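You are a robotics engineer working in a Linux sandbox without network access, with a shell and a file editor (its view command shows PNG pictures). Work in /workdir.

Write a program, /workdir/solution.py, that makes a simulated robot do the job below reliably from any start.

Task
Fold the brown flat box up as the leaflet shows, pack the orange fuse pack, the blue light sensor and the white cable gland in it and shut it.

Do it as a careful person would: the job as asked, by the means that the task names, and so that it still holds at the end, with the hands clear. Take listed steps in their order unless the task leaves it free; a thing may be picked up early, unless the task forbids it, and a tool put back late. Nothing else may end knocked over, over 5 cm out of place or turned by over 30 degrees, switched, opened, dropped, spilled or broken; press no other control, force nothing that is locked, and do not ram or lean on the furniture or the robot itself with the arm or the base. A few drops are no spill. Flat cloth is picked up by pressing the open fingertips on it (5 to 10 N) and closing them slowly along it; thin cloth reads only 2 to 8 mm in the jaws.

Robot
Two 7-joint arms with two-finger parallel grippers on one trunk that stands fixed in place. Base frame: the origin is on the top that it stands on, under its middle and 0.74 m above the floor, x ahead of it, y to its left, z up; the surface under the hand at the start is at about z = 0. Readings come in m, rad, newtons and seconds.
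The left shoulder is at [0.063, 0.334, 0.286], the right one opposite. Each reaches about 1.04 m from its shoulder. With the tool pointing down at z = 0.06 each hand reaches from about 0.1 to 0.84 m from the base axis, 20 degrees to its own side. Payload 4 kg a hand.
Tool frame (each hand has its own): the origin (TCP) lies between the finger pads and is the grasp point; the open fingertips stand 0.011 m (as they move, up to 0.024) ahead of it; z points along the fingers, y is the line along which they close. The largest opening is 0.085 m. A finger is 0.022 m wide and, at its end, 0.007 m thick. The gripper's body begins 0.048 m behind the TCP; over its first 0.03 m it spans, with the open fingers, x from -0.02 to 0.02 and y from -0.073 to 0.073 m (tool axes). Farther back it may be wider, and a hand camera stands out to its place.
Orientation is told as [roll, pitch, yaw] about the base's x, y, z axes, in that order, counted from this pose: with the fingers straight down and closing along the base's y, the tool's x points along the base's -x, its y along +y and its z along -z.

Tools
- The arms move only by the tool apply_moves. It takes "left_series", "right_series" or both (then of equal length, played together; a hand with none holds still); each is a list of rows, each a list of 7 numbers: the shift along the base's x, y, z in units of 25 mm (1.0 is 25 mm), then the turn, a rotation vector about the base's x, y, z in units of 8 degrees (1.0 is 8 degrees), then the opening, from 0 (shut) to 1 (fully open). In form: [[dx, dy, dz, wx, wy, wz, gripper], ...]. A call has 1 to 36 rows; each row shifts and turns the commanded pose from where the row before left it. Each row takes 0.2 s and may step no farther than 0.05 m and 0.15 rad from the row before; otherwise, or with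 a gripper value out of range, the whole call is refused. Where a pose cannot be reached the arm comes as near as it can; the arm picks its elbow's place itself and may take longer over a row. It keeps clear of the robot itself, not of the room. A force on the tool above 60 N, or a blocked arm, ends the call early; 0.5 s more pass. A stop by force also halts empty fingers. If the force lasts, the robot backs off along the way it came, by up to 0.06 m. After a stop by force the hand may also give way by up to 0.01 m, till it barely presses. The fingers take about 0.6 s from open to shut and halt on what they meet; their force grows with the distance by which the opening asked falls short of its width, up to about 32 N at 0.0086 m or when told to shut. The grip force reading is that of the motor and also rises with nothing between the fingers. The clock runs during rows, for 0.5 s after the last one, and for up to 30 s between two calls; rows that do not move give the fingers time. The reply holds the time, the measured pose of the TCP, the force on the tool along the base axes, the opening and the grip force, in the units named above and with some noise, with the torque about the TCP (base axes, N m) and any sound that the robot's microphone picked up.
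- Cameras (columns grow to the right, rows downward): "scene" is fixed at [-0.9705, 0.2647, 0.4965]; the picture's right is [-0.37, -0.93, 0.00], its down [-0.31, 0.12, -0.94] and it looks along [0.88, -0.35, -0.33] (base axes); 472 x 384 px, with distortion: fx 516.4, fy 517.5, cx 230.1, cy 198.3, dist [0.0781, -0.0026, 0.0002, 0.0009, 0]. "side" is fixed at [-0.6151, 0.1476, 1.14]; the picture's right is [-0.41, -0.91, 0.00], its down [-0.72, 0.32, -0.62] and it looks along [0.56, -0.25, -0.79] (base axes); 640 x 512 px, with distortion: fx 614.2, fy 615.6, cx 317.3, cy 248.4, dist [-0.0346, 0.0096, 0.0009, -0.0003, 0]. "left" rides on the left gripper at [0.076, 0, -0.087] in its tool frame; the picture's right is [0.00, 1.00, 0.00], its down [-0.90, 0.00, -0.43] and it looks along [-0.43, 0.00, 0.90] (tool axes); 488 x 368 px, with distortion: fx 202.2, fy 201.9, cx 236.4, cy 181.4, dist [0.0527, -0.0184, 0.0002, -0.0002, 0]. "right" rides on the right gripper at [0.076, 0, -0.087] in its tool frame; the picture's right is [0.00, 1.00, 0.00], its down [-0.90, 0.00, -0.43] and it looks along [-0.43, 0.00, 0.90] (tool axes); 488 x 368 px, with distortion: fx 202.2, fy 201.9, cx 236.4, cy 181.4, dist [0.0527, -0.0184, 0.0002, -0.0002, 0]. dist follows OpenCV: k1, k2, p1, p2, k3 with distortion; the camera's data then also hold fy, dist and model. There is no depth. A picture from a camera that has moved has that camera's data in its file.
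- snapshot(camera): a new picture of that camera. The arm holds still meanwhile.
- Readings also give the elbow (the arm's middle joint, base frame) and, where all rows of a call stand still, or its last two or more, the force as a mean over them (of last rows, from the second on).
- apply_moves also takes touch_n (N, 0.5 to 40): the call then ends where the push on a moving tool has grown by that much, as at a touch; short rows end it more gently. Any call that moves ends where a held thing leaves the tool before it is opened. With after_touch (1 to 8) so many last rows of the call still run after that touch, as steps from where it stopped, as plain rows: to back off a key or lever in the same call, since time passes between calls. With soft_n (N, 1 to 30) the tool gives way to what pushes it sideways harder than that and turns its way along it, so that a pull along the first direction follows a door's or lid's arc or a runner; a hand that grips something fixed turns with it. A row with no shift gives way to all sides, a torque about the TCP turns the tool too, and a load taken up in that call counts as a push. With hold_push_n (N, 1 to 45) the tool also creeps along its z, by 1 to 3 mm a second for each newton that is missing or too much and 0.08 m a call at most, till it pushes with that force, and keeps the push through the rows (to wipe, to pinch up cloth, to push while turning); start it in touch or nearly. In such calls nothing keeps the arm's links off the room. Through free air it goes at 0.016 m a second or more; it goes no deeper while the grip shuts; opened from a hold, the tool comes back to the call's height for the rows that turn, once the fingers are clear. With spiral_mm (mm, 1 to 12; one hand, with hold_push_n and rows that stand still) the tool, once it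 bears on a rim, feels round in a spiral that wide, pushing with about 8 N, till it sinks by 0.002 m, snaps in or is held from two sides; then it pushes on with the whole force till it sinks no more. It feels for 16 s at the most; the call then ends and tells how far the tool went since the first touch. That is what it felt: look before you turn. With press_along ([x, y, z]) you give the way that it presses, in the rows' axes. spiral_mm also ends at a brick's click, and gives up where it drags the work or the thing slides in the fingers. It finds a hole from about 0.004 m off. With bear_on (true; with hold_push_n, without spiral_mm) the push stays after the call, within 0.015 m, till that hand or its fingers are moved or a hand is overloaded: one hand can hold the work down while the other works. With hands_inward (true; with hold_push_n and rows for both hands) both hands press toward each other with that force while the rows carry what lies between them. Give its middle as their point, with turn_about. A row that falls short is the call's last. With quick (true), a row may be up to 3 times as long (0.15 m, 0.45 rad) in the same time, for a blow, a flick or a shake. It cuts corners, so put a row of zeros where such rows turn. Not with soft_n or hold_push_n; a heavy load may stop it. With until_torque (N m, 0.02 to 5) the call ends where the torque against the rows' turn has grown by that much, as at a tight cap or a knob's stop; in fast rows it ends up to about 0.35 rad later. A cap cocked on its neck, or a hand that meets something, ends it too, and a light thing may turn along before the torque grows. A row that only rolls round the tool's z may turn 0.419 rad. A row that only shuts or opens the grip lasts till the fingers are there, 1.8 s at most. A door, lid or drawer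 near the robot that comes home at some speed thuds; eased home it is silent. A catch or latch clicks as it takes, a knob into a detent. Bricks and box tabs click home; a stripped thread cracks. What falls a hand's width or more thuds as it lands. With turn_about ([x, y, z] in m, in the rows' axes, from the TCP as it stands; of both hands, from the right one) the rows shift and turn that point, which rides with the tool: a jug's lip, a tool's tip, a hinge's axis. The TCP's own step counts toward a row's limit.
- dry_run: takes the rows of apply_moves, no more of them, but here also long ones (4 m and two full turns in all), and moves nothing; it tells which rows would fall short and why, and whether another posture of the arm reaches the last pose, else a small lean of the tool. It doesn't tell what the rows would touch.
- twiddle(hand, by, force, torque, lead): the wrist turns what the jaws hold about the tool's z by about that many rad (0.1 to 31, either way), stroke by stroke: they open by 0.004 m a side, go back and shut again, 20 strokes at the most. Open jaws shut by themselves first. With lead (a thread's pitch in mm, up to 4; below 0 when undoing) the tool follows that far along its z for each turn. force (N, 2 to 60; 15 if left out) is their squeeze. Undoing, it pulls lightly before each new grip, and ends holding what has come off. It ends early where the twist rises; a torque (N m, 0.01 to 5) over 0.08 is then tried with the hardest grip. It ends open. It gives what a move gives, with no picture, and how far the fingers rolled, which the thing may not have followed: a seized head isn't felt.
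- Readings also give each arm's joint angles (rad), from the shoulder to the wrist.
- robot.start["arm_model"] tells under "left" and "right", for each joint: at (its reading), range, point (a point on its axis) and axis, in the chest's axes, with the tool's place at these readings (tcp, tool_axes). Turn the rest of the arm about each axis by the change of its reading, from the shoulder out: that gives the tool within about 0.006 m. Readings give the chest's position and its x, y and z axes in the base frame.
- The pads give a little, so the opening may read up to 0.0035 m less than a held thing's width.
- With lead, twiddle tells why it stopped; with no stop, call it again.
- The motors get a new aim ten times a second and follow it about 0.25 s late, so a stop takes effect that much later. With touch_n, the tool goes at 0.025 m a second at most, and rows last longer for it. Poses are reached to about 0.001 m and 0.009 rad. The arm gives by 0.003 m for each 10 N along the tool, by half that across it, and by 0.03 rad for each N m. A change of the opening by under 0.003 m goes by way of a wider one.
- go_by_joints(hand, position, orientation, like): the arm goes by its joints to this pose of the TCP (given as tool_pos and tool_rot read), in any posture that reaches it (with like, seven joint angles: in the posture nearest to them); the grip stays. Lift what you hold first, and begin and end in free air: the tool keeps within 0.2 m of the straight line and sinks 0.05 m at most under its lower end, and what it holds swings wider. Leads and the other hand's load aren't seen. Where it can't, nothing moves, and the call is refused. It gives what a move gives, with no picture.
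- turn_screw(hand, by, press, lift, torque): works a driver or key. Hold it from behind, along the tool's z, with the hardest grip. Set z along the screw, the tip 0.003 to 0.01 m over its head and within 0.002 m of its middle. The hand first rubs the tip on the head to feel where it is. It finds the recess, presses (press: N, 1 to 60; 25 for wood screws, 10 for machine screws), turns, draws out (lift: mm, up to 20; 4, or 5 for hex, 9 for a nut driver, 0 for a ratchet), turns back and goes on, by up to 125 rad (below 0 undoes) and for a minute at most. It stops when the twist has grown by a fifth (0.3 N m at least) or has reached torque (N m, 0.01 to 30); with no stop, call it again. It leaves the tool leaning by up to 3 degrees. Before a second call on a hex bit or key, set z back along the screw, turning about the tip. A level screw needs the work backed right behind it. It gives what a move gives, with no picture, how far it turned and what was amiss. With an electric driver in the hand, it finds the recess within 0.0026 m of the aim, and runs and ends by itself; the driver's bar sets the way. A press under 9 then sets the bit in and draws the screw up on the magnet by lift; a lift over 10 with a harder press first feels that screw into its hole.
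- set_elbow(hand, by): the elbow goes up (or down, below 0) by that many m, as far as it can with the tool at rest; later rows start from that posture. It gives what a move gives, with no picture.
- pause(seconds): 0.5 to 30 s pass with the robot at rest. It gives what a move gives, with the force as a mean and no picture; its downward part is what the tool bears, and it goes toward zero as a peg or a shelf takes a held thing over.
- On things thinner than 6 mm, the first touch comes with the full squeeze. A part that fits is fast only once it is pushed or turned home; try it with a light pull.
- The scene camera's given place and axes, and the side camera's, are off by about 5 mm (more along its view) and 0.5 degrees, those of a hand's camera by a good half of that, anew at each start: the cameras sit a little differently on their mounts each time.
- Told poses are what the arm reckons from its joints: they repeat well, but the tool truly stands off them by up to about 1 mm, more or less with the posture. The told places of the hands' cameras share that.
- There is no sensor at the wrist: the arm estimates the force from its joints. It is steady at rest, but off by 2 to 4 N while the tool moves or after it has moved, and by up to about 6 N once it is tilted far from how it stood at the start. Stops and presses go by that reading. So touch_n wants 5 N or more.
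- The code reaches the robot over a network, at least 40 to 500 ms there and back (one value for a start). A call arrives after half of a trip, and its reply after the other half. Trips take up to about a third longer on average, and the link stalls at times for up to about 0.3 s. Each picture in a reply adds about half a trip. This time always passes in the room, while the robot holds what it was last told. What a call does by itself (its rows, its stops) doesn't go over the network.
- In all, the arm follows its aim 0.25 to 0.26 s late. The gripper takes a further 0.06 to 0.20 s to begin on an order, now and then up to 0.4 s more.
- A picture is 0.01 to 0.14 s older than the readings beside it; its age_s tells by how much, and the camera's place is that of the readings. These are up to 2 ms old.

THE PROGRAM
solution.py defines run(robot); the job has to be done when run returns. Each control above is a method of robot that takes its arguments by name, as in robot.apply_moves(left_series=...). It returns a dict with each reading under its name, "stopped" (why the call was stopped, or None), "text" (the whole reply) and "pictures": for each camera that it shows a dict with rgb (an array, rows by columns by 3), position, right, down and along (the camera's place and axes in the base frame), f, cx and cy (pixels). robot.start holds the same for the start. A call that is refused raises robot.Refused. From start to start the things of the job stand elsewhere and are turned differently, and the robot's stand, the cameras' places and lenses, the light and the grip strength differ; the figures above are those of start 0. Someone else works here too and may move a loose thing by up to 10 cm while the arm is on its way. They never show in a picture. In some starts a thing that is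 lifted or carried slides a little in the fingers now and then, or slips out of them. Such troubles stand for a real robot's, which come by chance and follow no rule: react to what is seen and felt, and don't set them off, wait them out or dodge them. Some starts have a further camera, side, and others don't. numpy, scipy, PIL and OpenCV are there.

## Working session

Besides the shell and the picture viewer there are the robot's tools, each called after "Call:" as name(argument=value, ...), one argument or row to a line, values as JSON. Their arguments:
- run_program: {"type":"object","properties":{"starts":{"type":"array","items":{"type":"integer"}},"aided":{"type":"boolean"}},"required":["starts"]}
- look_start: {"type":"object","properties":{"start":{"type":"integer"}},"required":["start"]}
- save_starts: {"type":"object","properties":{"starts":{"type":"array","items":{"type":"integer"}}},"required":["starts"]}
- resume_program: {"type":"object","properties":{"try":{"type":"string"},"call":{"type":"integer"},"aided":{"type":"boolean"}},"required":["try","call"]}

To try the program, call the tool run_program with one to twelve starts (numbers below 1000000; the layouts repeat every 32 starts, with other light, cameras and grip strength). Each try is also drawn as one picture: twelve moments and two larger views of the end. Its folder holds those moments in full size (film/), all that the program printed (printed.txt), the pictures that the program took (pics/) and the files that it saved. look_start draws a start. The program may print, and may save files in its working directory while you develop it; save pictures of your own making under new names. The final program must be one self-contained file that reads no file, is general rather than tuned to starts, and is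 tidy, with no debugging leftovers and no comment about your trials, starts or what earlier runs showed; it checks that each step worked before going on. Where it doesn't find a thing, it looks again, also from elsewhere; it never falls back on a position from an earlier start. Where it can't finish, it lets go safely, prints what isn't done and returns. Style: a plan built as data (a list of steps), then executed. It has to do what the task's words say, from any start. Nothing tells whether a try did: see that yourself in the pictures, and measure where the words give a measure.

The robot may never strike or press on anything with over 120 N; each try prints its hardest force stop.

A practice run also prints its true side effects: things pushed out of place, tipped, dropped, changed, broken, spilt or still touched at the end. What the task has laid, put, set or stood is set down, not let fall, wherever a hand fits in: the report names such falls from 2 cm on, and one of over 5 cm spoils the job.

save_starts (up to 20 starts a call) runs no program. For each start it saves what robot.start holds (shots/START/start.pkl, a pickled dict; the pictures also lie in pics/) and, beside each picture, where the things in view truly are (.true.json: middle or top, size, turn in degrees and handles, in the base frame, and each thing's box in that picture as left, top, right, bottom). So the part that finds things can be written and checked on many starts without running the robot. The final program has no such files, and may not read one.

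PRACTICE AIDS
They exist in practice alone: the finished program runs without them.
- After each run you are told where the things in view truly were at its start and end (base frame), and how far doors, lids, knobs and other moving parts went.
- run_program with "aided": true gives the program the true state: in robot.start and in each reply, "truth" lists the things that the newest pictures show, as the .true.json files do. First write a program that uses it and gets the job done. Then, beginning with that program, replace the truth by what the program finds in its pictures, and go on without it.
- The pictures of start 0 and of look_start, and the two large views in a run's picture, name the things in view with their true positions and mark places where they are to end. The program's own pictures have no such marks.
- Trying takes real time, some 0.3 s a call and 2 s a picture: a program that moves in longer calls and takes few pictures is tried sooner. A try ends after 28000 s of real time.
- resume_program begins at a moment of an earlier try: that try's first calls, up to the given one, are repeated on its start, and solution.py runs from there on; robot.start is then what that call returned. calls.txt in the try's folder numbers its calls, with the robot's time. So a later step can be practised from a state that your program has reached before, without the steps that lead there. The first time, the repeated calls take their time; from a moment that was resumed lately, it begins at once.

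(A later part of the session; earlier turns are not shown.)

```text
fold the sides up: the hand finds nothing firm to press on
fold the sides up: not yet as it should be
fold the sides up: the box cannot be made out
fold the sides up: not yet as it should be
fold the sides up: the box cannot be made out
fold the sides up: not yet as it should be
fold the sides up: the box cannot be made out
fold the sides up: not yet as it should be
fold the sides up: the box cannot be made out
fold the sides up: not yet as it should be
fold the sides up: the box cannot be made out
fold the sides up: not yet as it should be
fold the sides up: the box cannot be made out
fold the sides up: not yet as it should be
fold the sides up: the box cannot be made out
fold the sides up: not yet as it should be
GAVE UP at fold the sides up

start 118: the program ran to its end; ended at 1040 s after 495 calls; force stops 1, the hardest at 60 N; side effects: none; picture: runs/071_start118/film.png
truly, at the start (base frame, m): brown flat box middle [0.212, -0.179, 0.002], turned -179.0 degrees; orange fuse pack middle [0.196, 0.08, 0.009], turned -15.0 degrees; brown flat box inside top [0.212, -0.181, 0.003], turned -179.0 degrees; blue light sensor middle [0.245, 0.247, 0.009], turned -128.0 degrees; white cable gland middle [0.145, 0.188, 0.01], turned 135.0 degrees; brown flat box left side middle [0.334, -0.178, 0.002], turned to 0.0 degrees (shut 90.0, open 0.0); brown flat box left front ear middle [0.333, -0.07, 0.002], turned to -0.0 degrees (shut 90.0, open 0.0); brown flat box left back ear middle [0.335, -0.284, 0.002], turned to 0.0 degrees (shut 90.0, open 0.0); brown flat box front wall middle [0.211, -0.072, 0.002], turned to -0.0 degrees (shut 90.0, open 0.0); brown flat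 box wall top middle [0.21, -0.043, 0.002], turned to -0.0 degrees (shut 90.0, open 0.0); brown flat box back wall middle [0.213, -0.286, 0.002], turned to -0.0 degrees (shut 90.0, open 0.0); brown flat box left lid wing middle [0.326, -0.39, 0.002], turned to 0.0 degrees (shut 90.0, open 0.0); brown flat box inner wall middle [0.21, -0.014, 0.002], turned to -0.0 degrees (shut 90.0, open 0.0); brown flat box lid middle [0.215, -0.388, 0.002], turned to 0.0 degrees (shut 90.0, open 0.0); brown flat box right side middle [0.09, -0.181, 0.002], turned to 0.0 degrees (shut 90.0, open 0.0); brown flat box right front ear middle [0.089, -0.073, 0.002], turned to -0.0 degrees (shut 90.0, open 0.0)
truly, at the end (base frame, m): brown flat box middle [0.09, 0.15, 0.002], turned -99.0 degrees; orange fuse pack middle [0.092, 0.196, 0.012], turned 81.0 degrees; brown flat box inside top [0.091, 0.149, 0.003], turned -99.0 degrees; blue light sensor middle [0.077, 0.107, 0.012], turned -99.0 degrees; white cable gland middle [0.126, 0.144, 0.013], turned 170.0 degrees; brown flat box wall top middle [0.012, 0.162, 0.053], turned to 86.7 degrees (shut 90.0, open 0.0); brown flat box front wall middle [0.009, 0.162, 0.027], turned to 89.4 degrees (shut 90.0, open 0.0); brown flat box inner wall middle [0.016, 0.161, 0.028], turned to 92.5 degrees (shut 90.0, open 0.0); brown flat box lid flap middle [0.02, 0.16, 0.025], turned to 85.0 degrees (shut 90.0, open 0.0); brown flat box lid middle [0.097, 0.149, 0.049], turned to 94.8 degrees (shut 90.0, open 0.0); brown flat box back wall middle [0.171, 0.137, 0.027], turned to 87.7 degrees (shut 90.0, open 0.0); brown flat box right front ear middle [0.002, 0.095, 0.027], turned to 89.6 degrees (shut 90.0, open 0.0); brown flat box left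 front ear middle [0.022, 0.228, 0.027], turned to 89.6 degrees (shut 90.0, open 0.0); brown flat box right back ear middle [0.157, 0.071, 0.027], turned to 89.5 degrees (shut 90.0, open 0.0); brown flat box left back ear middle [0.178, 0.205, 0.027], turned to 89.5 degrees (shut 90.0, open 0.0); brown flat box right lid wing middle [0.081, 0.061, 0.03], turned to 97.9 degrees (shut 90.0, open 0.0)
truly, parts that move: brown flat box left side turns from 90 (shut) to 0 (open) degrees: 0 at the start, 0 to 151 on the way, 89.4 at the end; brown flat box left front ear turns from 90 (shut) to 0 (open) degrees: -0 at the start, -37.1 to 146.3 on the way, 89.6 at the end; brown flat box left back ear turns from 90 (shut) to 0 (open) degrees: 0 at the start, -37.5 to 152.1 on the way, 89.5 at the end; brown flat box front wall turns from 90 (shut) to 0 (open) degrees: -0 at the start, -0 to 90.7 on the way, 89.4 at the end; brown flat box wall top turns from 90 (shut) to 0 (open) degrees: -0 at the start, -0 to 98.4 on the way, 86.7 at the end; brown flat box back wall turns from 90 (shut) to 0 (open) degrees: -0 at the start, -0.1 to 90.5 on the way, 87.7 at the end; brown flat box left lid wing turns from 90 (shut) to 0 (open) degrees: 0 at the start, 0 to 167.9 on the way, 98 at the end; brown flat box inner wall turns from 90 (shut) to 0 (open) degrees: -0 at the start, -0 to 110.6 on the way, 92.5 at the end
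turn the left back ear in: stopped in row 18 (left hand): the force on the tool passed its limit at 60 N (the readings are from after the stop); the commanded pose is now the measured one
turn the left back ear in: not yet as it should be
moving the blue light sensor: stopped in row 9 (right hand): the held thing left the tool; the commanded pose is now the measured one

start 150: the program ran to its end; ended at 908 s after 433 calls; force stops 0; side effects: none; picture: runs/071_start150/film.png
truly, at the start (base frame, m): brown flat box middle [0.212, -0.179, 0.002], turned -179.0 degrees; orange fuse pack middle [0.196, 0.08, 0.009], turned -15.0 degrees; brown flat box inside top [0.212, -0.181, 0.003], turned -179.0 degrees; blue light sensor middle [0.245, 0.247, 0.009], turned -128.0 degrees; white cable gland middle [0.145, 0.188, 0.01], turned 135.0 degrees; brown flat box left back ear middle [0.335, -0.284, 0.002], turned to 0.0 degrees (shut 90.0, open 0.0); brown flat box left side middle [0.334, -0.178, 0.002], turned to 0.0 degrees (shut 90.0, open 0.0); brown flat box left front ear middle [0.333, -0.07, 0.002], turned to -0.0 degrees (shut 90.0, open 0.0); brown flat box left lid wing middle [0.326, -0.39, 0.002], turned to 0.0 degrees (shut 90.0, open 0.0); brown flat box back wall middle [0.213, -0.286, 0.002], turned to -0.0 degrees (shut 90.0, open 0.0); brown flat box inner wall middle [0.21, -0.015, 0.002], turned to -0.0 degrees (shut 90.0, open 0.0); brown flat box lid middle [0.215, -0.388, 0.002], turned to 0.0 degrees (shut 90.0, open 0.0); brown flat box front wall middle [0.211, -0.072, 0.002], turned to -0.0 degrees (shut 90.0, open 0.0); brown flat box wall top middle [0.21, -0.043, 0.002], turned to -0.0 degrees (shut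 90.0, open 0.0)
truly, at the end (base frame, m): brown flat box middle [0.132, 0.126, 0.002], turned -108.0 degrees; orange fuse pack middle [0.145, 0.167, 0.012], turned 72.0 degrees; brown flat box inside top [0.134, 0.126, 0.003], turned -108.0 degrees; blue light sensor middle [0.115, 0.083, 0.012], turned -109.0 degrees; white cable gland middle [0.169, 0.114, 0.013], turned -17.0 degrees; brown flat box wall top middle [0.058, 0.15, 0.053], turned to 89.1 degrees (shut 90.0, open 0.0); brown flat box front wall middle [0.055, 0.151, 0.027], turned to 89.4 degrees (shut 90.0, open 0.0); brown flat box lid middle [0.139, 0.124, 0.049], turned to 94.7 degrees (shut 90.0, open 0.0); brown flat box inner wall middle [0.061, 0.149, 0.028], turned to 90.1 degrees (shut 90.0, open 0.0); brown flat box lid flap middle [0.066, 0.148, 0.025], turned to 85.0 degrees (shut 90.0, open 0.0); brown flat box back wall middle [0.211, 0.101, 0.027], turned to 87.8 degrees (shut 90.0, open 0.0); brown flat box left front ear middle [0.078, 0.214, 0.027], turned to 89.6 degrees (shut 90.0, open 0.0); brown flat box right front ear middle [0.037, 0.086, 0.027], turned to 89.6 degrees (shut 90.0, open 0.0); brown flat box right back ear middle [0.186, 0.037, 0.027], turned to 89.5 degrees (shut 90.0, open 0.0); brown flat box left back ear middle [0.227, 0.167, 0.027], turned to 90.5 degrees (shut 90.0, open 0.0); brown flat box right lid wing middle [0.11, 0.04, 0.03], turned to 98.1 degrees (shut 90.0, open 0.0)
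truly, parts that move: brown flat box left back ear turns from 90 (shut) to 0 (open) degrees: 0 at the start, -40.1 to 156 on the way, 90.5 at the end; brown flat box left side turns from 90 (shut) to 0 (open) degrees: 0 at the start, 0 to 151.7 on the way, 89.7 at the end; brown flat box left front ear turns from 90 (shut) to 0 (open) degrees: -0 at the start, -39.7 to 147.3 on the way, 89.6 at the end; brown flat box left lid wing turns from 90 (shut) to 0 (open) degrees: 0 at the start, 0 to 167.7 on the way, 98 at the end; brown flat box back wall turns from 90 (shut) to 0 (open) degrees: -0 at the start, -0.2 to 90.5 on the way, 87.8 at the end; brown flat box inner wall turns from 90 (shut) to 0 (open) degrees: -0 at the start, -0 to 109.1 on the way, 90.1 at the end; brown flat box lid turns from 90 (shut) to 0 (open) degrees: 0 at the start, -0.8 to 94.7 on the way, 94.7 at the end; brown flat box front wall turns from 90 (shut) to 0 (open) degrees: -0 at the start, -0.1 to 90.6 on the way, 89.4 at the end

start 127: the program ran to its end; ended at 927 s after 416 calls; force stops 0; side effects: none; picture: runs/071_start127/film.png
truly, at the start (base frame, m): brown flat box middle [0.274, -0.14, 0.002], turned 171.0 degrees; orange fuse pack middle [0.137, 0.072, 0.009], turned 93.0 degrees; brown flat box inside top [0.274, -0.142, 0.003], turned 171.0 degrees; blue light sensor middle [0.258, 0.113, 0.009], turned 137.0 degrees; white cable gland middle [0.068, 0.075, 0.01], turned 66.0 degrees; brown flat box left back ear middle [0.379, -0.264, 0.002], turned to 0.0 degrees (shut 90.0, open 0.0); brown flat box left lid wing middle [0.353, -0.367, 0.002], turned to 0.0 degrees (shut 90.0, open 0.0); brown flat box left side middle [0.395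, -0.158, 0.002], turned to 0.0 degrees (shut 90.0, open 0.0); brown flat box left front ear middle [0.411, -0.052, 0.002], turned to -0.0 degrees (shut 90.0, open 0.0); brown flat box inner wall middle [0.299, 0.023, 0.002], turned to -0.0 degrees (shut 90.0, open 0.0); brown flat box wall top middle [0.295, -0.005, 0.002], turned to -0.0 degrees (shut 90.0, open 0.0); brown flat box front wall middle [0.29, -0.034, 0.002], turned to -0.0 degrees (shut 90.0, open 0.0); brown flat box back wall middle [0.258, -0.246, 0.002], turned to -0.0 degrees (shut 90.0, open 0.0); brown flat box lid middle [0.243, -0.347, 0.002], turned to 0.0 degrees (shut 90.0, open 0.0); brown flat box lid flap middle [0.228, -0.443, 0.002], turned to 0.0 degrees (shut 90.0, open 0.0); brown flat box right front ear middle [0.17, -0.015, 0.002], turned to -0.0 degrees (shut 90.0, open 0.0)
truly, at the end (base frame, m): brown flat box middle [0.27, -0.504, 0.002], turned 164.0 degrees; orange fuse pack middle [0.309, -0.512, 0.012], turned 163.0 degrees; brown flat box inside top [0.269, -0.506, 0.003], turned 164.0 degrees; blue light sensor middle [0.226, -0.477, 0.012], turned 157.0 degrees; white cable gland middle [0.286, -0.549, 0.013], turned 77.0 degrees; brown flat box wall top middle [0.292, -0.429, 0.053], turned to 89.6 degrees (shut 90.0, open 0.0); brown flat box front wall middle [0.293, -0.425, 0.027], turned to 89.4 degrees (shut 90.0, open 0.0); brown flat box lid middle [0.268, -0.511, 0.052], turned to 93.0 degrees (shut 90.0, open 0.0); brown flat box inner wall middle [0.291, -0.432, 0.027], turned to 89.6 degrees (shut 90.0, open 0.0); brown flat box lid flap middle [0.29, -0.436, 0.03], turned to 86.7 degrees (shut 90.0, open 0.0); brown flat box back wall middle [0.247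, -0.583, 0.027], turned to 87.6 degrees (shut 90.0, open 0.0); brown flat box right front ear middle [0.227, -0.41, 0.027], turned to 89.6 degrees (shut 90.0, open 0.0); brown flat box left front ear middle [0.357, -0.448, 0.027], turned to 89.6 degrees (shut 90.0, open 0.0); brown flat box right back ear middle [0.183, -0.56, 0.027], turned to 89.5 degrees (shut 90.0, open 0.0); brown flat box left back ear middle [0.313, -0.598, 0.027], turned to 89.5 degrees (shut 90.0, open 0.0); brown flat box right lid wing middle [0.184, -0.483, 0.032], turned to 99.8 degrees (shut 90.0, open 0.0)
truly, parts that move: brown flat box left back ear turns from 90 (shut) to 0 (open) degrees: 0 at the start, -40 to 155.4 on the way, 89.5 at the end; brown flat box left lid wing turns from 90 (shut) to 0 (open) degrees: 0 at the start, 0 to 167.3 on the way, 97.9 at the end; brown flat box left side turns from 90 (shut) to 0 (open) degrees: 0 at the start, 0 to 151.8 on the way, 89.1 at the end; brown flat box left front ear turns from 90 (shut) to 0 (open) degrees: -0 at the start, -39.6 to 147.6 on the way, 89.6 at the end; brown flat box inner wall turns from 90 (shut) to 0 (open) degrees: -0 at the start, -0 to 110.7 on the way, 89.6 at the end; brown flat box wall top turns from 90 (shut) to 0 (open) degrees: -0 at the start, -0 to 98.2 on the way, 89.6 at the end; brown flat box front wall turns from 90 (shut) to 0 (open) degrees: -0 at the start, -0.1 to 90.6 on the way, 89.4 at the end; brown flat box back wall turns from 90 (shut) to 0 (open) degrees: -0 at the start, -0.1 to 90.5 on the way, 87.6 at the end
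fold the lid's wings: stopped in row 14 (right hand): the force on the tool changed by as much as was asked; the commanded pose now lies on the row's line, as far along as the tool got
fold the lid's wings: not yet as it should be

start 159: the program ran to its end; ended at 872 s after 410 calls; force stops 0; side effects: none; picture: runs/071_start159/film.png
truly, at the start (base frame, m): brown flat box middle [0.274, -0.14, 0.002], turned 171.0 degrees; orange fuse pack middle [0.137, 0.072, 0.009], turned 93.0 degrees; brown flat box inside top [0.274, -0.142, 0.003], turned 171.0 degrees; blue light sensor middle [0.258, 0.113, 0.009], turned 137.0 degrees; white cable gland middle [0.068, 0.075, 0.01], turned 66.0 degrees; brown flat box left back ear middle [0.379, -0.264, 0.002], turned to 0.0 degrees (shut 90.0, open 0.0); brown flat box left lid wing middle [0.353, -0.367, 0.002], turned to 0.0 degrees (shut 90.0, open 0.0); brown flat box left side middle [0.395, -0.158, 0.002], turned to 0.0 degrees (shut 90.0, open 0.0); brown flat box back wall middle [0.258, -0.246, 0.002], turned to -0.0 degrees (shut 90.0, open 0.0); brown flat box lid middle [0.243, -0.347, 0.002], turned to 0.0 degrees (shut 90.0, open 0.0); brown flat box left front ear middle [0.411, -0.052, 0.002], turned to -0.0 degrees (shut 90.0, open 0.0); brown flat box inner wall middle [0.299, 0.023, 0.002], turned to -0.0 degrees (shut 90.0, open 0.0); brown flat box wall top middle [0.295, -0.005, 0.002], turned to -0.0 degrees (shut 90.0, open 0.0); brown flat box lid flap middle [0.228, -0.443, 0.002], turned to 0.0 degrees (shut 90.0, open 0.0); brown flat box front wall middle [0.29, -0.034, 0.002], turned to -0.0 degrees (shut 90.0, open 0.0); brown flat box right lid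 wing middle [0.132, -0.333, 0.002], turned to 0.0 degrees (shut 90.0, open 0.0)
truly, at the end (base frame, m): brown flat box middle [0.297, -0.441, 0.002], turned -179.0 degrees; orange fuse pack middle [0.338, -0.438, 0.012], turned 0.0 degrees; brown flat box inside top [0.297, -0.443, 0.003], turned -179.0 degrees; blue light sensor middle [0.263, -0.435, 0.012], turned 179.0 degrees; white cable gland middle [0.334, -0.48, 0.013], turned 83.0 degrees; brown flat box wall top middle [0.296, -0.363, 0.053], turned to 89.0 degrees (shut 90.0, open 0.0); brown flat box front wall middle [0.296, -0.359, 0.027], turned to 89.4 degrees (shut 90.0, open 0.0); brown flat box lid middle [0.297, -0.448, 0.052], turned to 92.7 degrees (shut 90.0, open 0.0); brown flat box inner wall middle [0.296, -0.367, 0.028], turned to 90.2 degrees (shut 90.0, open 0.0); brown flat box lid flap middle [0.296, -0.371, 0.031], turned to 87.0 degrees (shut 90.0, open 0.0); brown flat box back wall middle [0.299, -0.524, 0.027], turned to 87.6 degrees (shut 90.0, open 0.0); brown flat box right front ear middle [0.228, -0.364, 0.027], turned to 89.6 degrees (shut 90.0, open 0.0); brown flat box left front ear middle [0.363, -0.361, 0.027], turned to 89.6 degrees (shut 90.0, open 0.0); brown flat box right back ear middle [0.231, -0.521, 0.027], turned to 89.6 degrees (shut 90.0, open 0.0); brown flat box left back ear middle [0.367, -0.518, 0.027], turned to 89.6 degrees (shut 90.0, open 0.0); brown flat box right lid wing middle [0.208, -0.447, 0.033], turned to 99.1 degrees (shut 90.0, open 0.0)
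truly, parts that move: brown flat box left back ear turns from 90 (shut) to 0 (open) degrees: 0 at the start, -42.3 to 155.3 on the way, 89.6 at the end; brown flat box left lid wing turns from 90 (shut) to 0 (open) degrees: 0 at the start, 0 to 168.4 on the way, 98.4 at the end; brown flat box left side turns from 90 (shut) to 0 (open) degrees: 0 at the start, 0 to 152.4 on the way, 89.1 at the end; brown flat box back wall turns from 90 (shut) to 0 (open) degrees: -0 at the start, -0.9 to 90.5 on the way, 87.6 at the end; brown flat box lid turns from 90 (shut) to 0 (open) degrees: 0 at the start, -1.1 to 92.8 on the way, 92.7 at the end; brown flat box left front ear turns from 90 (shut) to 0 (open) degrees: -0 at the start, -41.9 to 147 on the way, 89.6 at the end; brown flat box inner wall turns from 90 (shut) to 0 (open) degrees: -0 at the start, -0 to 107 on the way, 90.2 at the end; brown flat box wall top turns from 90 (shut) to 0 (open) degrees: -0 at the start, -0 to 98.1 on the way, 89 at the end
moving the orange fuse pack: the fingers are empty

start 89: the program ran to its end; ended at 875 s after 407 calls; force stops 0; side effects: none; picture: runs/071_start89/film.png
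truly, at the start (base frame, m): brown flat box middle [0.391, -0.37, 0.002], turned 49.0 degrees; orange fuse pack middle [0.325, -0.593, 0.009], turned 94.0 degrees; brown flat box inside top [0.389, -0.369, 0.003], turned 49.0 degrees; blue light sensor middle [0.48, -0.689, 0.009], turned -156.0 degrees; white cable gland middle [0.6, -0.504, 0.01], turned -40.0 degrees; brown flat box right lid wing middle [0.302, -0.147, 0.002], turned to 0.0 degrees (shut 90.0, open 0.0); leaflet middle [0.569, -0.18, 0.133], turned -44.0 degrees; brown flat box right back ear middle [0.389, -0.208, 0.002], turned to 0.0 degrees (shut 90.0, open 0.0); brown flat box left front ear middle [0.392, -0.533, 0.002], turned to -0.0 degrees (shut 90.0, open 0.0); brown flat box inner wall middle [0.515, -0.477, 0.002], turned to -0.0 degrees (shut 90.0, open 0.0); brown flat box wall top middle [0.494, -0.459, 0.002], turned to -0.0 degrees (shut 90.0, open 0.0); brown flat box front wall middle [0.472, -0.44, 0.002], turned to -0.0 degrees (shut 90.0, open 0.0); brown flat box lid middle [0.232, -0.233, 0.002], turned to 0.0 degrees (shut 90.0, open 0.0); brown flat box lid flap middle [0.158, -0.17, 0.002], turned to 0.0 degrees (shut 90.0, open 0.0); brown flat box right side middle [0.47, -0.277, 0.002], turned to 0.0 degrees (shut 90.0, open 0.0); brown flat box left side middle [0.311, -0.463, 0.002], turned to 0.0 degrees (shut 90.0, open 0.0)
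truly, at the end (base frame, m): brown flat box middle [0.385, -0.383, 0.002], turned 35.0 degrees; orange fuse pack middle [0.351, -0.411, 0.012], turned 36.0 degrees; brown flat box inside top [0.384, -0.382, 0.003], turned 35.0 degrees; blue light sensor middle [0.414, -0.365, 0.012], turned -144.0 degrees; white cable gland middle [0.365, -0.354, 0.013], turned -54.0 degrees; brown flat box wall top middle [0.43, -0.447, 0.053], turned to 89.0 degrees (shut 90.0, open 0.0); brown flat box front wall middle [0.432, -0.45, 0.027], turned to 89.4 degrees (shut 90.0, open 0.0); brown flat box lid middle [0.381, -0.379, 0.049], turned to 93.6 degrees (shut 90.0, open 0.0); brown flat box inner wall middle [0.428, -0.444, 0.028], turned to 90.2 degrees (shut 90.0, open 0.0); brown flat box back wall middle [0.337, -0.317, 0.027], turned to 88.9 degrees (shut 90.0, open 0.0); brown flat box lid flap middle [0.426, -0.441, 0.025], turned to 86.3 degrees (shut 90.0, open 0.0); brown flat box left front ear middle [0.376, -0.486, 0.027], turned to 89.6 degrees (shut 90.0, open 0.0); brown flat box right front ear middle [0.485, -0.408, 0.027], turned to 89.6 degrees (shut 90.0, open 0.0); brown flat box left back ear middle [0.284, -0.359, 0.027], turned to 89.8 degrees (shut 90.0, open 0.0); brown flat box right back ear middle [0.395, -0.28, 0.027], turned to 89.5 degrees (shut 90.0, open 0.0); brown flat box left lid wing middle [0.31, -0.432, 0.03], turned to 98.5 degrees (shut 90.0, open 0.0)
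truly, parts that move: brown flat box right lid wing turns from 90 (shut) to 0 (open) degrees: 0 at the start, 0 to 169.9 on the way, 99.5 at the end; brown flat box right back ear turns from 90 (shut) to 0 (open) degrees: 0 at the start, -25 to 145.9 on the way, 89.5 at the end; brown flat box left front ear turns from 90 (shut) to 0 (open) degrees: -0 at the start, -35.4 to 147.6 on the way, 89.6 at the end; brown flat box inner wall turns from 90 (shut) to 0 (open) degrees: -0 at the start, -0 to 110.2 on the way, 90.2 at the end; brown flat box wall top turns from 90 (shut) to 0 (open) degrees: -0 at the start, -0 to 98.2 on the way, 89 at the end; brown flat box front wall turns from 90 (shut) to 0 (open) degrees: -0 at the start, -0.1 to 90.7 on the way, 89.4 at the end; brown flat box lid turns from 90 (shut) to 0 (open) degrees: 0 at the start, -0.7 to 93.6 on the way, 93.6 at the end; brown flat box lid flap turns from 90 (shut) to 0 (open) degrees: 0 at the start, 0 to 117.8 on the way, 86.3 at the end
moving the blue light sensor: the fingers are empty

start 90: the program ran to its end; ended at 957 s after 422 calls; force stops 0; side effects: none; picture: runs/071_start90/film.png
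truly, at the start (base frame, m): brown flat box middle [0.259, -0.377, 0.002], turned 24.0 degrees; orange fuse pack middle [0.652, -0.553, 0.009], turned -156.0 degrees; brown flat box inside top [0.259, -0.375, 0.003], turned 24.0 degrees; blue light sensor middle [0.543, -0.667, 0.009], turned 29.0 degrees; white cable gland middle [0.564, -0.42, 0.01], turned -15.0 degrees; leaflet middle [0.568, -0.107, 0.133], turned -49.0 degrees; brown flat box right front ear middle [0.414, -0.425, 0.002], turned to -0.0 degrees (shut 90.0, open 0.0); brown flat box inner wall middle [0.326, -0.527, 0.002], turned to -0.0 degrees (shut 90.0, open 0.0); brown flat box wall top middle [0.315, -0.501, 0.002], turned to -0.0 degrees (shut 90.0, open 0.0); brown flat box front wall middle [0.303, -0.475, 0.002], turned to -0.0 degrees (shut 90.0, open 0.0); brown flat box right side middle [0.371, -0.327, 0.002], turned to 0.0 degrees (shut 90.0, open 0.0); brown flat box right back ear middle [0.327, -0.23, 0.002], turned to 0.0 degrees (shut 90.0, open 0.0); brown flat box right lid wing middle [0.275, -0.137, 0.002], turned to 0.0 degrees (shut 90.0, open 0.0); brown flat box left front ear middle [0.192, -0.525, 0.002], turned to -0.0 degrees (shut 90.0, open 0.0)
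truly, at the end (base frame, m): brown flat box middle [0.332, -0.402, 0.002], turned 2.0 degrees; orange fuse pack middle [0.291, -0.407, 0.012], turned -178.0 degrees; brown flat box inside top [0.332, -0.4, 0.003], turned 2.0 degrees; blue light sensor middle [0.382, -0.404, 0.012], turned 1.0 degrees; white cable gland middle [0.331, -0.365, 0.013], turned -89.0 degrees; brown flat box wall top middle [0.334, -0.48, 0.053], turned to 88.8 degrees (shut 90.0, open 0.0); brown flat box front wall middle [0.334, -0.484, 0.027], turned to 89.4 degrees (shut 90.0, open 0.0); brown flat box inner wall middle [0.334, -0.477, 0.028], turned to 90.4 degrees (shut 90.0, open 0.0); brown flat box lid middle [0.331, -0.395, 0.049], turned to 94.1 degrees (shut 90.0, open 0.0); brown flat box lid flap middle [0.334, -0.472, 0.025], turned to 85.8 degrees (shut 90.0, open 0.0); brown flat box back wall middle [0.329, -0.32, 0.027], turned to 88.4 degrees (shut 90.0, open 0.0); brown flat box right front ear middle [0.402, -0.478, 0.027], turned to 89.6 degrees (shut 90.0, open 0.0); brown flat box left front ear middle [0.267, -0.482, 0.027], turned to 89.6 degrees (shut 90.0, open 0.0); brown flat box right back ear middle [0.397, -0.321, 0.027], turned to 89.7 degrees (shut 90.0, open 0.0); brown flat box left back ear middle [0.261, -0.326, 0.027], turned to 89.5 degrees (shut 90.0, open 0.0); brown flat box right lid wing middle [0.42, -0.395, 0.03], turned to 99.6 degrees (shut 90.0, open 0.0)
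truly, parts that move: brown flat box right front ear turns from 90 (shut) to 0 (open) degrees: -0 at the start, -23.2 to 148.3 on the way, 89.6 at the end; brown flat box inner wall turns from 90 (shut) to 0 (open) degrees: -0 at the start, -0 to 108.6 on the way, 90.4 at the end; brown flat box wall top turns from 90 (shut) to 0 (open) degrees: -0 at the start, -0 to 98.4 on the way, 88.8 at the end; brown flat box front wall turns from 90 (shut) to 0 (open) degrees: -0 at the start, -0.1 to 91 on the way, 89.4 at the end; brown flat box right side turns from 90 (shut) to 0 (open) degrees: 0 at the start, 0 to 146.5 on the way, 89.1 at the end; brown flat box right back ear turns from 90 (shut) to 0 (open) degrees: 0 at the start, -23.5 to 145.8 on the way, 89.7 at the end; brown flat box right lid wing turns from 90 (shut) to 0 (open) degrees: 0 at the start, 0 to 170.4 on the way, 99.6 at the end; brown flat box left front ear turns from 90 (shut) to 0 (open) degrees: -0 at the start, -21.3 to 148.5 on the way, 89.6 at the end
moving the orange fuse pack: the fingers are empty
```

```bash
cd /workdir && ls && cat runs/071_start149/log.txt | head -80
```

```text
__pycache__
build
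crop.py
d41.py
d69.py
dev.py
devjob.py
eh.py
el.py
ep.py
ev.py
f13.txt
f5.txt
f8.txt
f_a.txt
f_b.txt
fake.py
fake1.txt
fall.txt
kin.py
l2.py
l3.py
lastlog
lay.py
lset.pkl
lset.py
main.py
main_057.py
main_063.py
main_066.py
main_069.py
main_071.py
mech.py
mkrooms.py
pics
probe.py
rooms.pkl
runs
seg
sheet
shots
solution.py
src
stages.py
start0
t1.py
t10.py
t11.py
t12.py
t2.py
t3.py
t4.py
t5.py
t6.py
t7.py
t8.py
t9.py
tab.py
tmp.png
tv.py
unused.py
vis.py
vw.py
   #1 t3 apply  l[-284.2 -614.6  335.4] w85 F[-0.  1. -2.] X=184 Y=-15 yaw=-177
   #2 t4 apply  r[-192.5   -6.8  336.1] w85 F[0. 0. 2.]
  leaflet err [483.  713.5 -86.8] bench err [268.1 330.3 -57.8]
  bring ease 1.00 box [ 136.  119. -176.] [('l', 22, 0.03, 'z', [0.0, 0.0, -1.0], 'x', [0.5, 0.9, 0.0])]
   #3 t7 apply  l[-284.3 -614.6  321.5] w0 F[ 0.  1. -1.] r[-192.6   -7.   322.2] w0 F[ 0. -0.  2.]
   #4 t9 go_by  r[-290.4   34.1  400.2] w0 F[-0. -0.  2.]
   #5 t12 go_by  l[-295.5 -257.2  340.3] w0 F[ 0.  1. -0.]
   #6 t15 go_by  l[-75.3 -41.  352.7] w0 F[ 0.  1. -0.]
   #7 t17 go_by  l[ 12.   50.6 318.9] w0 F[-0.  1.  0.]
   #8 t17 snaps left
  bring ease 1.00 box [ 136.  119. -176.] [('l', 40, 0.04, 'z', [0.0, 0.0, -1.0], 'x', [0.5, -0.9, 0.0])]
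   #9 t24 go_by  l[ 10.3  23.1 319.1] w0 F[ 1. -1.  1.]
   #10 t24 snaps left
  bring ease 1.00 box [ 136.  119. -176.] [('r', 67, 0.01, 'z', [0.0, 0.0, -1.0], 'x', [-0.9, -0.5, 0.0])]
   #11 t27 go_by  l[-105.6 -151.4  359.4] w0 F[ 1.  2. -1.]
   #12 t29 go_by  r[ -9.9  29.6 318.6] w0 F[-1.  1.  2.]
   #13 t29 snaps right
  bring ease 1.00 box [ 136.  119. -176.] [('r', 31, 0.1, 'z', [0.0, 0.0, -1.0], 'x', [0.0, 1.0, 0.0])]
   #14 t32 go_by  r[ -7.   45.2 283. ] w0 F[ 1. -0. -0.]
   #15 t36 go_by  r[  4.   52.4 318.5] w0 F[-1. -0. -1.]
   #16 t36 snaps right
   #17 t36 snaps scene
   #18 t36 snaps side
  leaflet err [379.9 708.6 -87.9] bench err [265.2 320.7 -58.9]
  part orange fuse pack err [0.1 0.1 0.1] doubt 6.4
  part blue light sensor err [-2.   6.8  0.1] doubt 5.0
  part white cable gland err [-1.7  1.3 -0.2] doubt 6.7
  survey err [-0.1 -0.4  0.4] mounts {'scene': array([ 0.4,  3. , -4. ,  0.1,  0. ,  0. ]), 'right': array([ 2.9,  1.5, -2.5,  0. , -0.2, -0. ]), 'left': array([ 0.1,  3.8,  1.3,  0.2,  0. , -0. ]), 'side': array([ 0.4,  0.2, -0.2,  0. , -0. , -0. ])}
== 0 fold the sides up call 18 t36 wall 65
  bring ease 0.83 box [ 141.  119. -177.] [('r', 18, 0.68, 'z', [0.06, 0.5, -0.87], 'x', [0.1, 0.9, 0.5])]
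   #19 t46 go_by  l[-211.  -140.1  379. ] w0 F[0. 1. 1.]
   #20 t51 go_by  r[ -94.5 -261.9  119.6] w0 F[ 1. -0.  2.]
   #21 t52 apply  r[ -93.5 -255.9  129.4] w82 F[ 0. -0.  2.]
   #22 t52 snaps right
  part orange fuse pack err [-0.4 -0.9  0.4] doubt 2.3
   #23 t54 apply  r[ -93.5 -258.1   80.1] w64 F[2. 1. 2.]
   #24 t57 apply  r[ -92.6 -258.1   14.1] w64 F[ 1. -1.  2.]
   #25 t59 apply  r[ -93.4 -260.4    9.8] w38 F[ 0. -1.  2.]
   #26 t64 apply  r[-168.  -474.5   38.8] w38 F[2. 1. 1.]
   #27 t65 apply  r[-168.2 -474.4   23.8] w38 F[ 0. -0.  0.]
   #28 t66 apply  r[-167.8 -474.8    9.9] w38 F[0. 2. 1.]
   #29 t68 apply  r[-167.6 -473.6   12.2] w54 F[0. 2. 2.]
   #30 t69 apply  r[-167.8 -473.1   37.8] w54 F[ 2.  0. -0.]
   #31 t71 apply  r[-167.9 -473.3  122.4] w54 F[ 1.  1. -0.]
  bring ease 0.46 box [ 141.  119. -177.] [('l', 48, 0.62, 'z', [-0.39, 0.31, -0.87], 'x', [0.7, -0.5, -0.5])]
   #32 t74 apply  r[-168.3 -475.3  119.2] w0 F[1. 1. 0.]
   #33 t82 go_by  r[  10.4 -390.6  106.4] w0 F[2. 1. 1.]
   #34 t84 go_by  r[-318.8 -116.9  180.7] w0 F[ 4.  1. -1.]
   #35 t87 go_by  l[  16.  -208.4  120.2] w0 F[ 0.  2. -1.]
   #36 t89 apply  l[  13.9 -206.5  126.1] w64 F[-0.  1. -2.]
   #37 t89 snaps left
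  part white cable gland err [-3.8  3.4 -0.3] doubt 6.7
   #38 t90 apply  l[  17.6 -210.3   77.3] w46 F[-1.  2.  0.]
   #39 t94 apply  l[  17.4 -210.1   11.6] w46 F[-0.  2. -1.]
   #40 t96 apply  l[  18.3 -210.9    9.6] w23 F[-0.  2. -1.]
   #41 t100 apply  l[ -64.5 -420.1   39.3] w23 F[ 1.  2. -1.]
   #42 t102 apply  l[ -65.1 -419.5   24.3] w23 F[-1.  2. -1.]
   #43 t104 apply  l[ -65.5 -419.    10.4] w23 F[ 0.  1. -0.]
   #44 t105 apply  l[ -65.8 -419.9   11.2] w36 F[ 1.  0. -0.]
   #45 t106 apply  l[ -66.  -419.6   35.7] w36 F[ 1. -0. -1.]
   #46 t108 apply  l[ -65.7 -419.1  121.6] w36 F[ 0.  1. -0.]
  bring ease 1.00 box [ 141.  119. -177.] [('l', 243, 0.12, 'z', [0.0, 0.0, -1.0], 'x', [0.0, 1.0, 0.0])]
   #47 t110 apply  l[ -65.3 -419.7  120.3] w0 F[-0.  1. -1.]
   #48 t112 go_by  r[-441.8  -25.8  205.3] w0 F[ 3. -1.  0.]
   #49 t115 go_by  l[-30.1  14.5 118.4] w0 F[ 2. -1.  0.]
   #50 t115 snaps left
  fit True n83 sh0.98 d0.5 moved [-0.1  0.2  0. ] err [-0.2 -0.2  0.4]
   #51 t116 apply  l[-30.1  14.5 118.4] w0 F[ 2. -1.  0.]
   #52 t118 apply  l[-29.2  14.6  72.5] w0 F[ 0.  1. -1.]
   #53 t121 apply  l[-29.9  14.   16.5] w0 F[2. 1. 2.]
   #54 t122 apply  l[-30.   15.2   3. ] w0 F[ 1. -1.  6.]
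   #55 t123 apply  l[-30.   15.2   2.9] w0 F[ 1. -1. 10.]
   #56 t124 apply  l[-30.   15.1   2.9] w0 F[ 3. -0. 10.]
   #57 t125 apply  l[-30.   15.2   2.9] w0 F[ 3.  1. 12.]
   #58 t129 apply  l[-63.4  -1.    3.1] w0 F[ 5.  3. 11.] X=306 Y=40 yaw=178
   #59 t131 apply  l[-63.8  -0.8 118.1] w0 F[-1.  1. -2.]
   #60 t131 snaps left
  fit True n88 sh0.99 d0.7 moved [36.6 18.2 -5.2] err [-0.7 -0.2  0.2]
  bring ease 1.00 box [188. 245. 178.] [('l', 243, 0.09, 'z', [0.0, 0.0, -1.0], 'x', [0.0, 1.0, 0.0])]
   #61 t134 go_by  l[-30.6  17.2 117.9] w0 F[ 0.  1. -0.]
```

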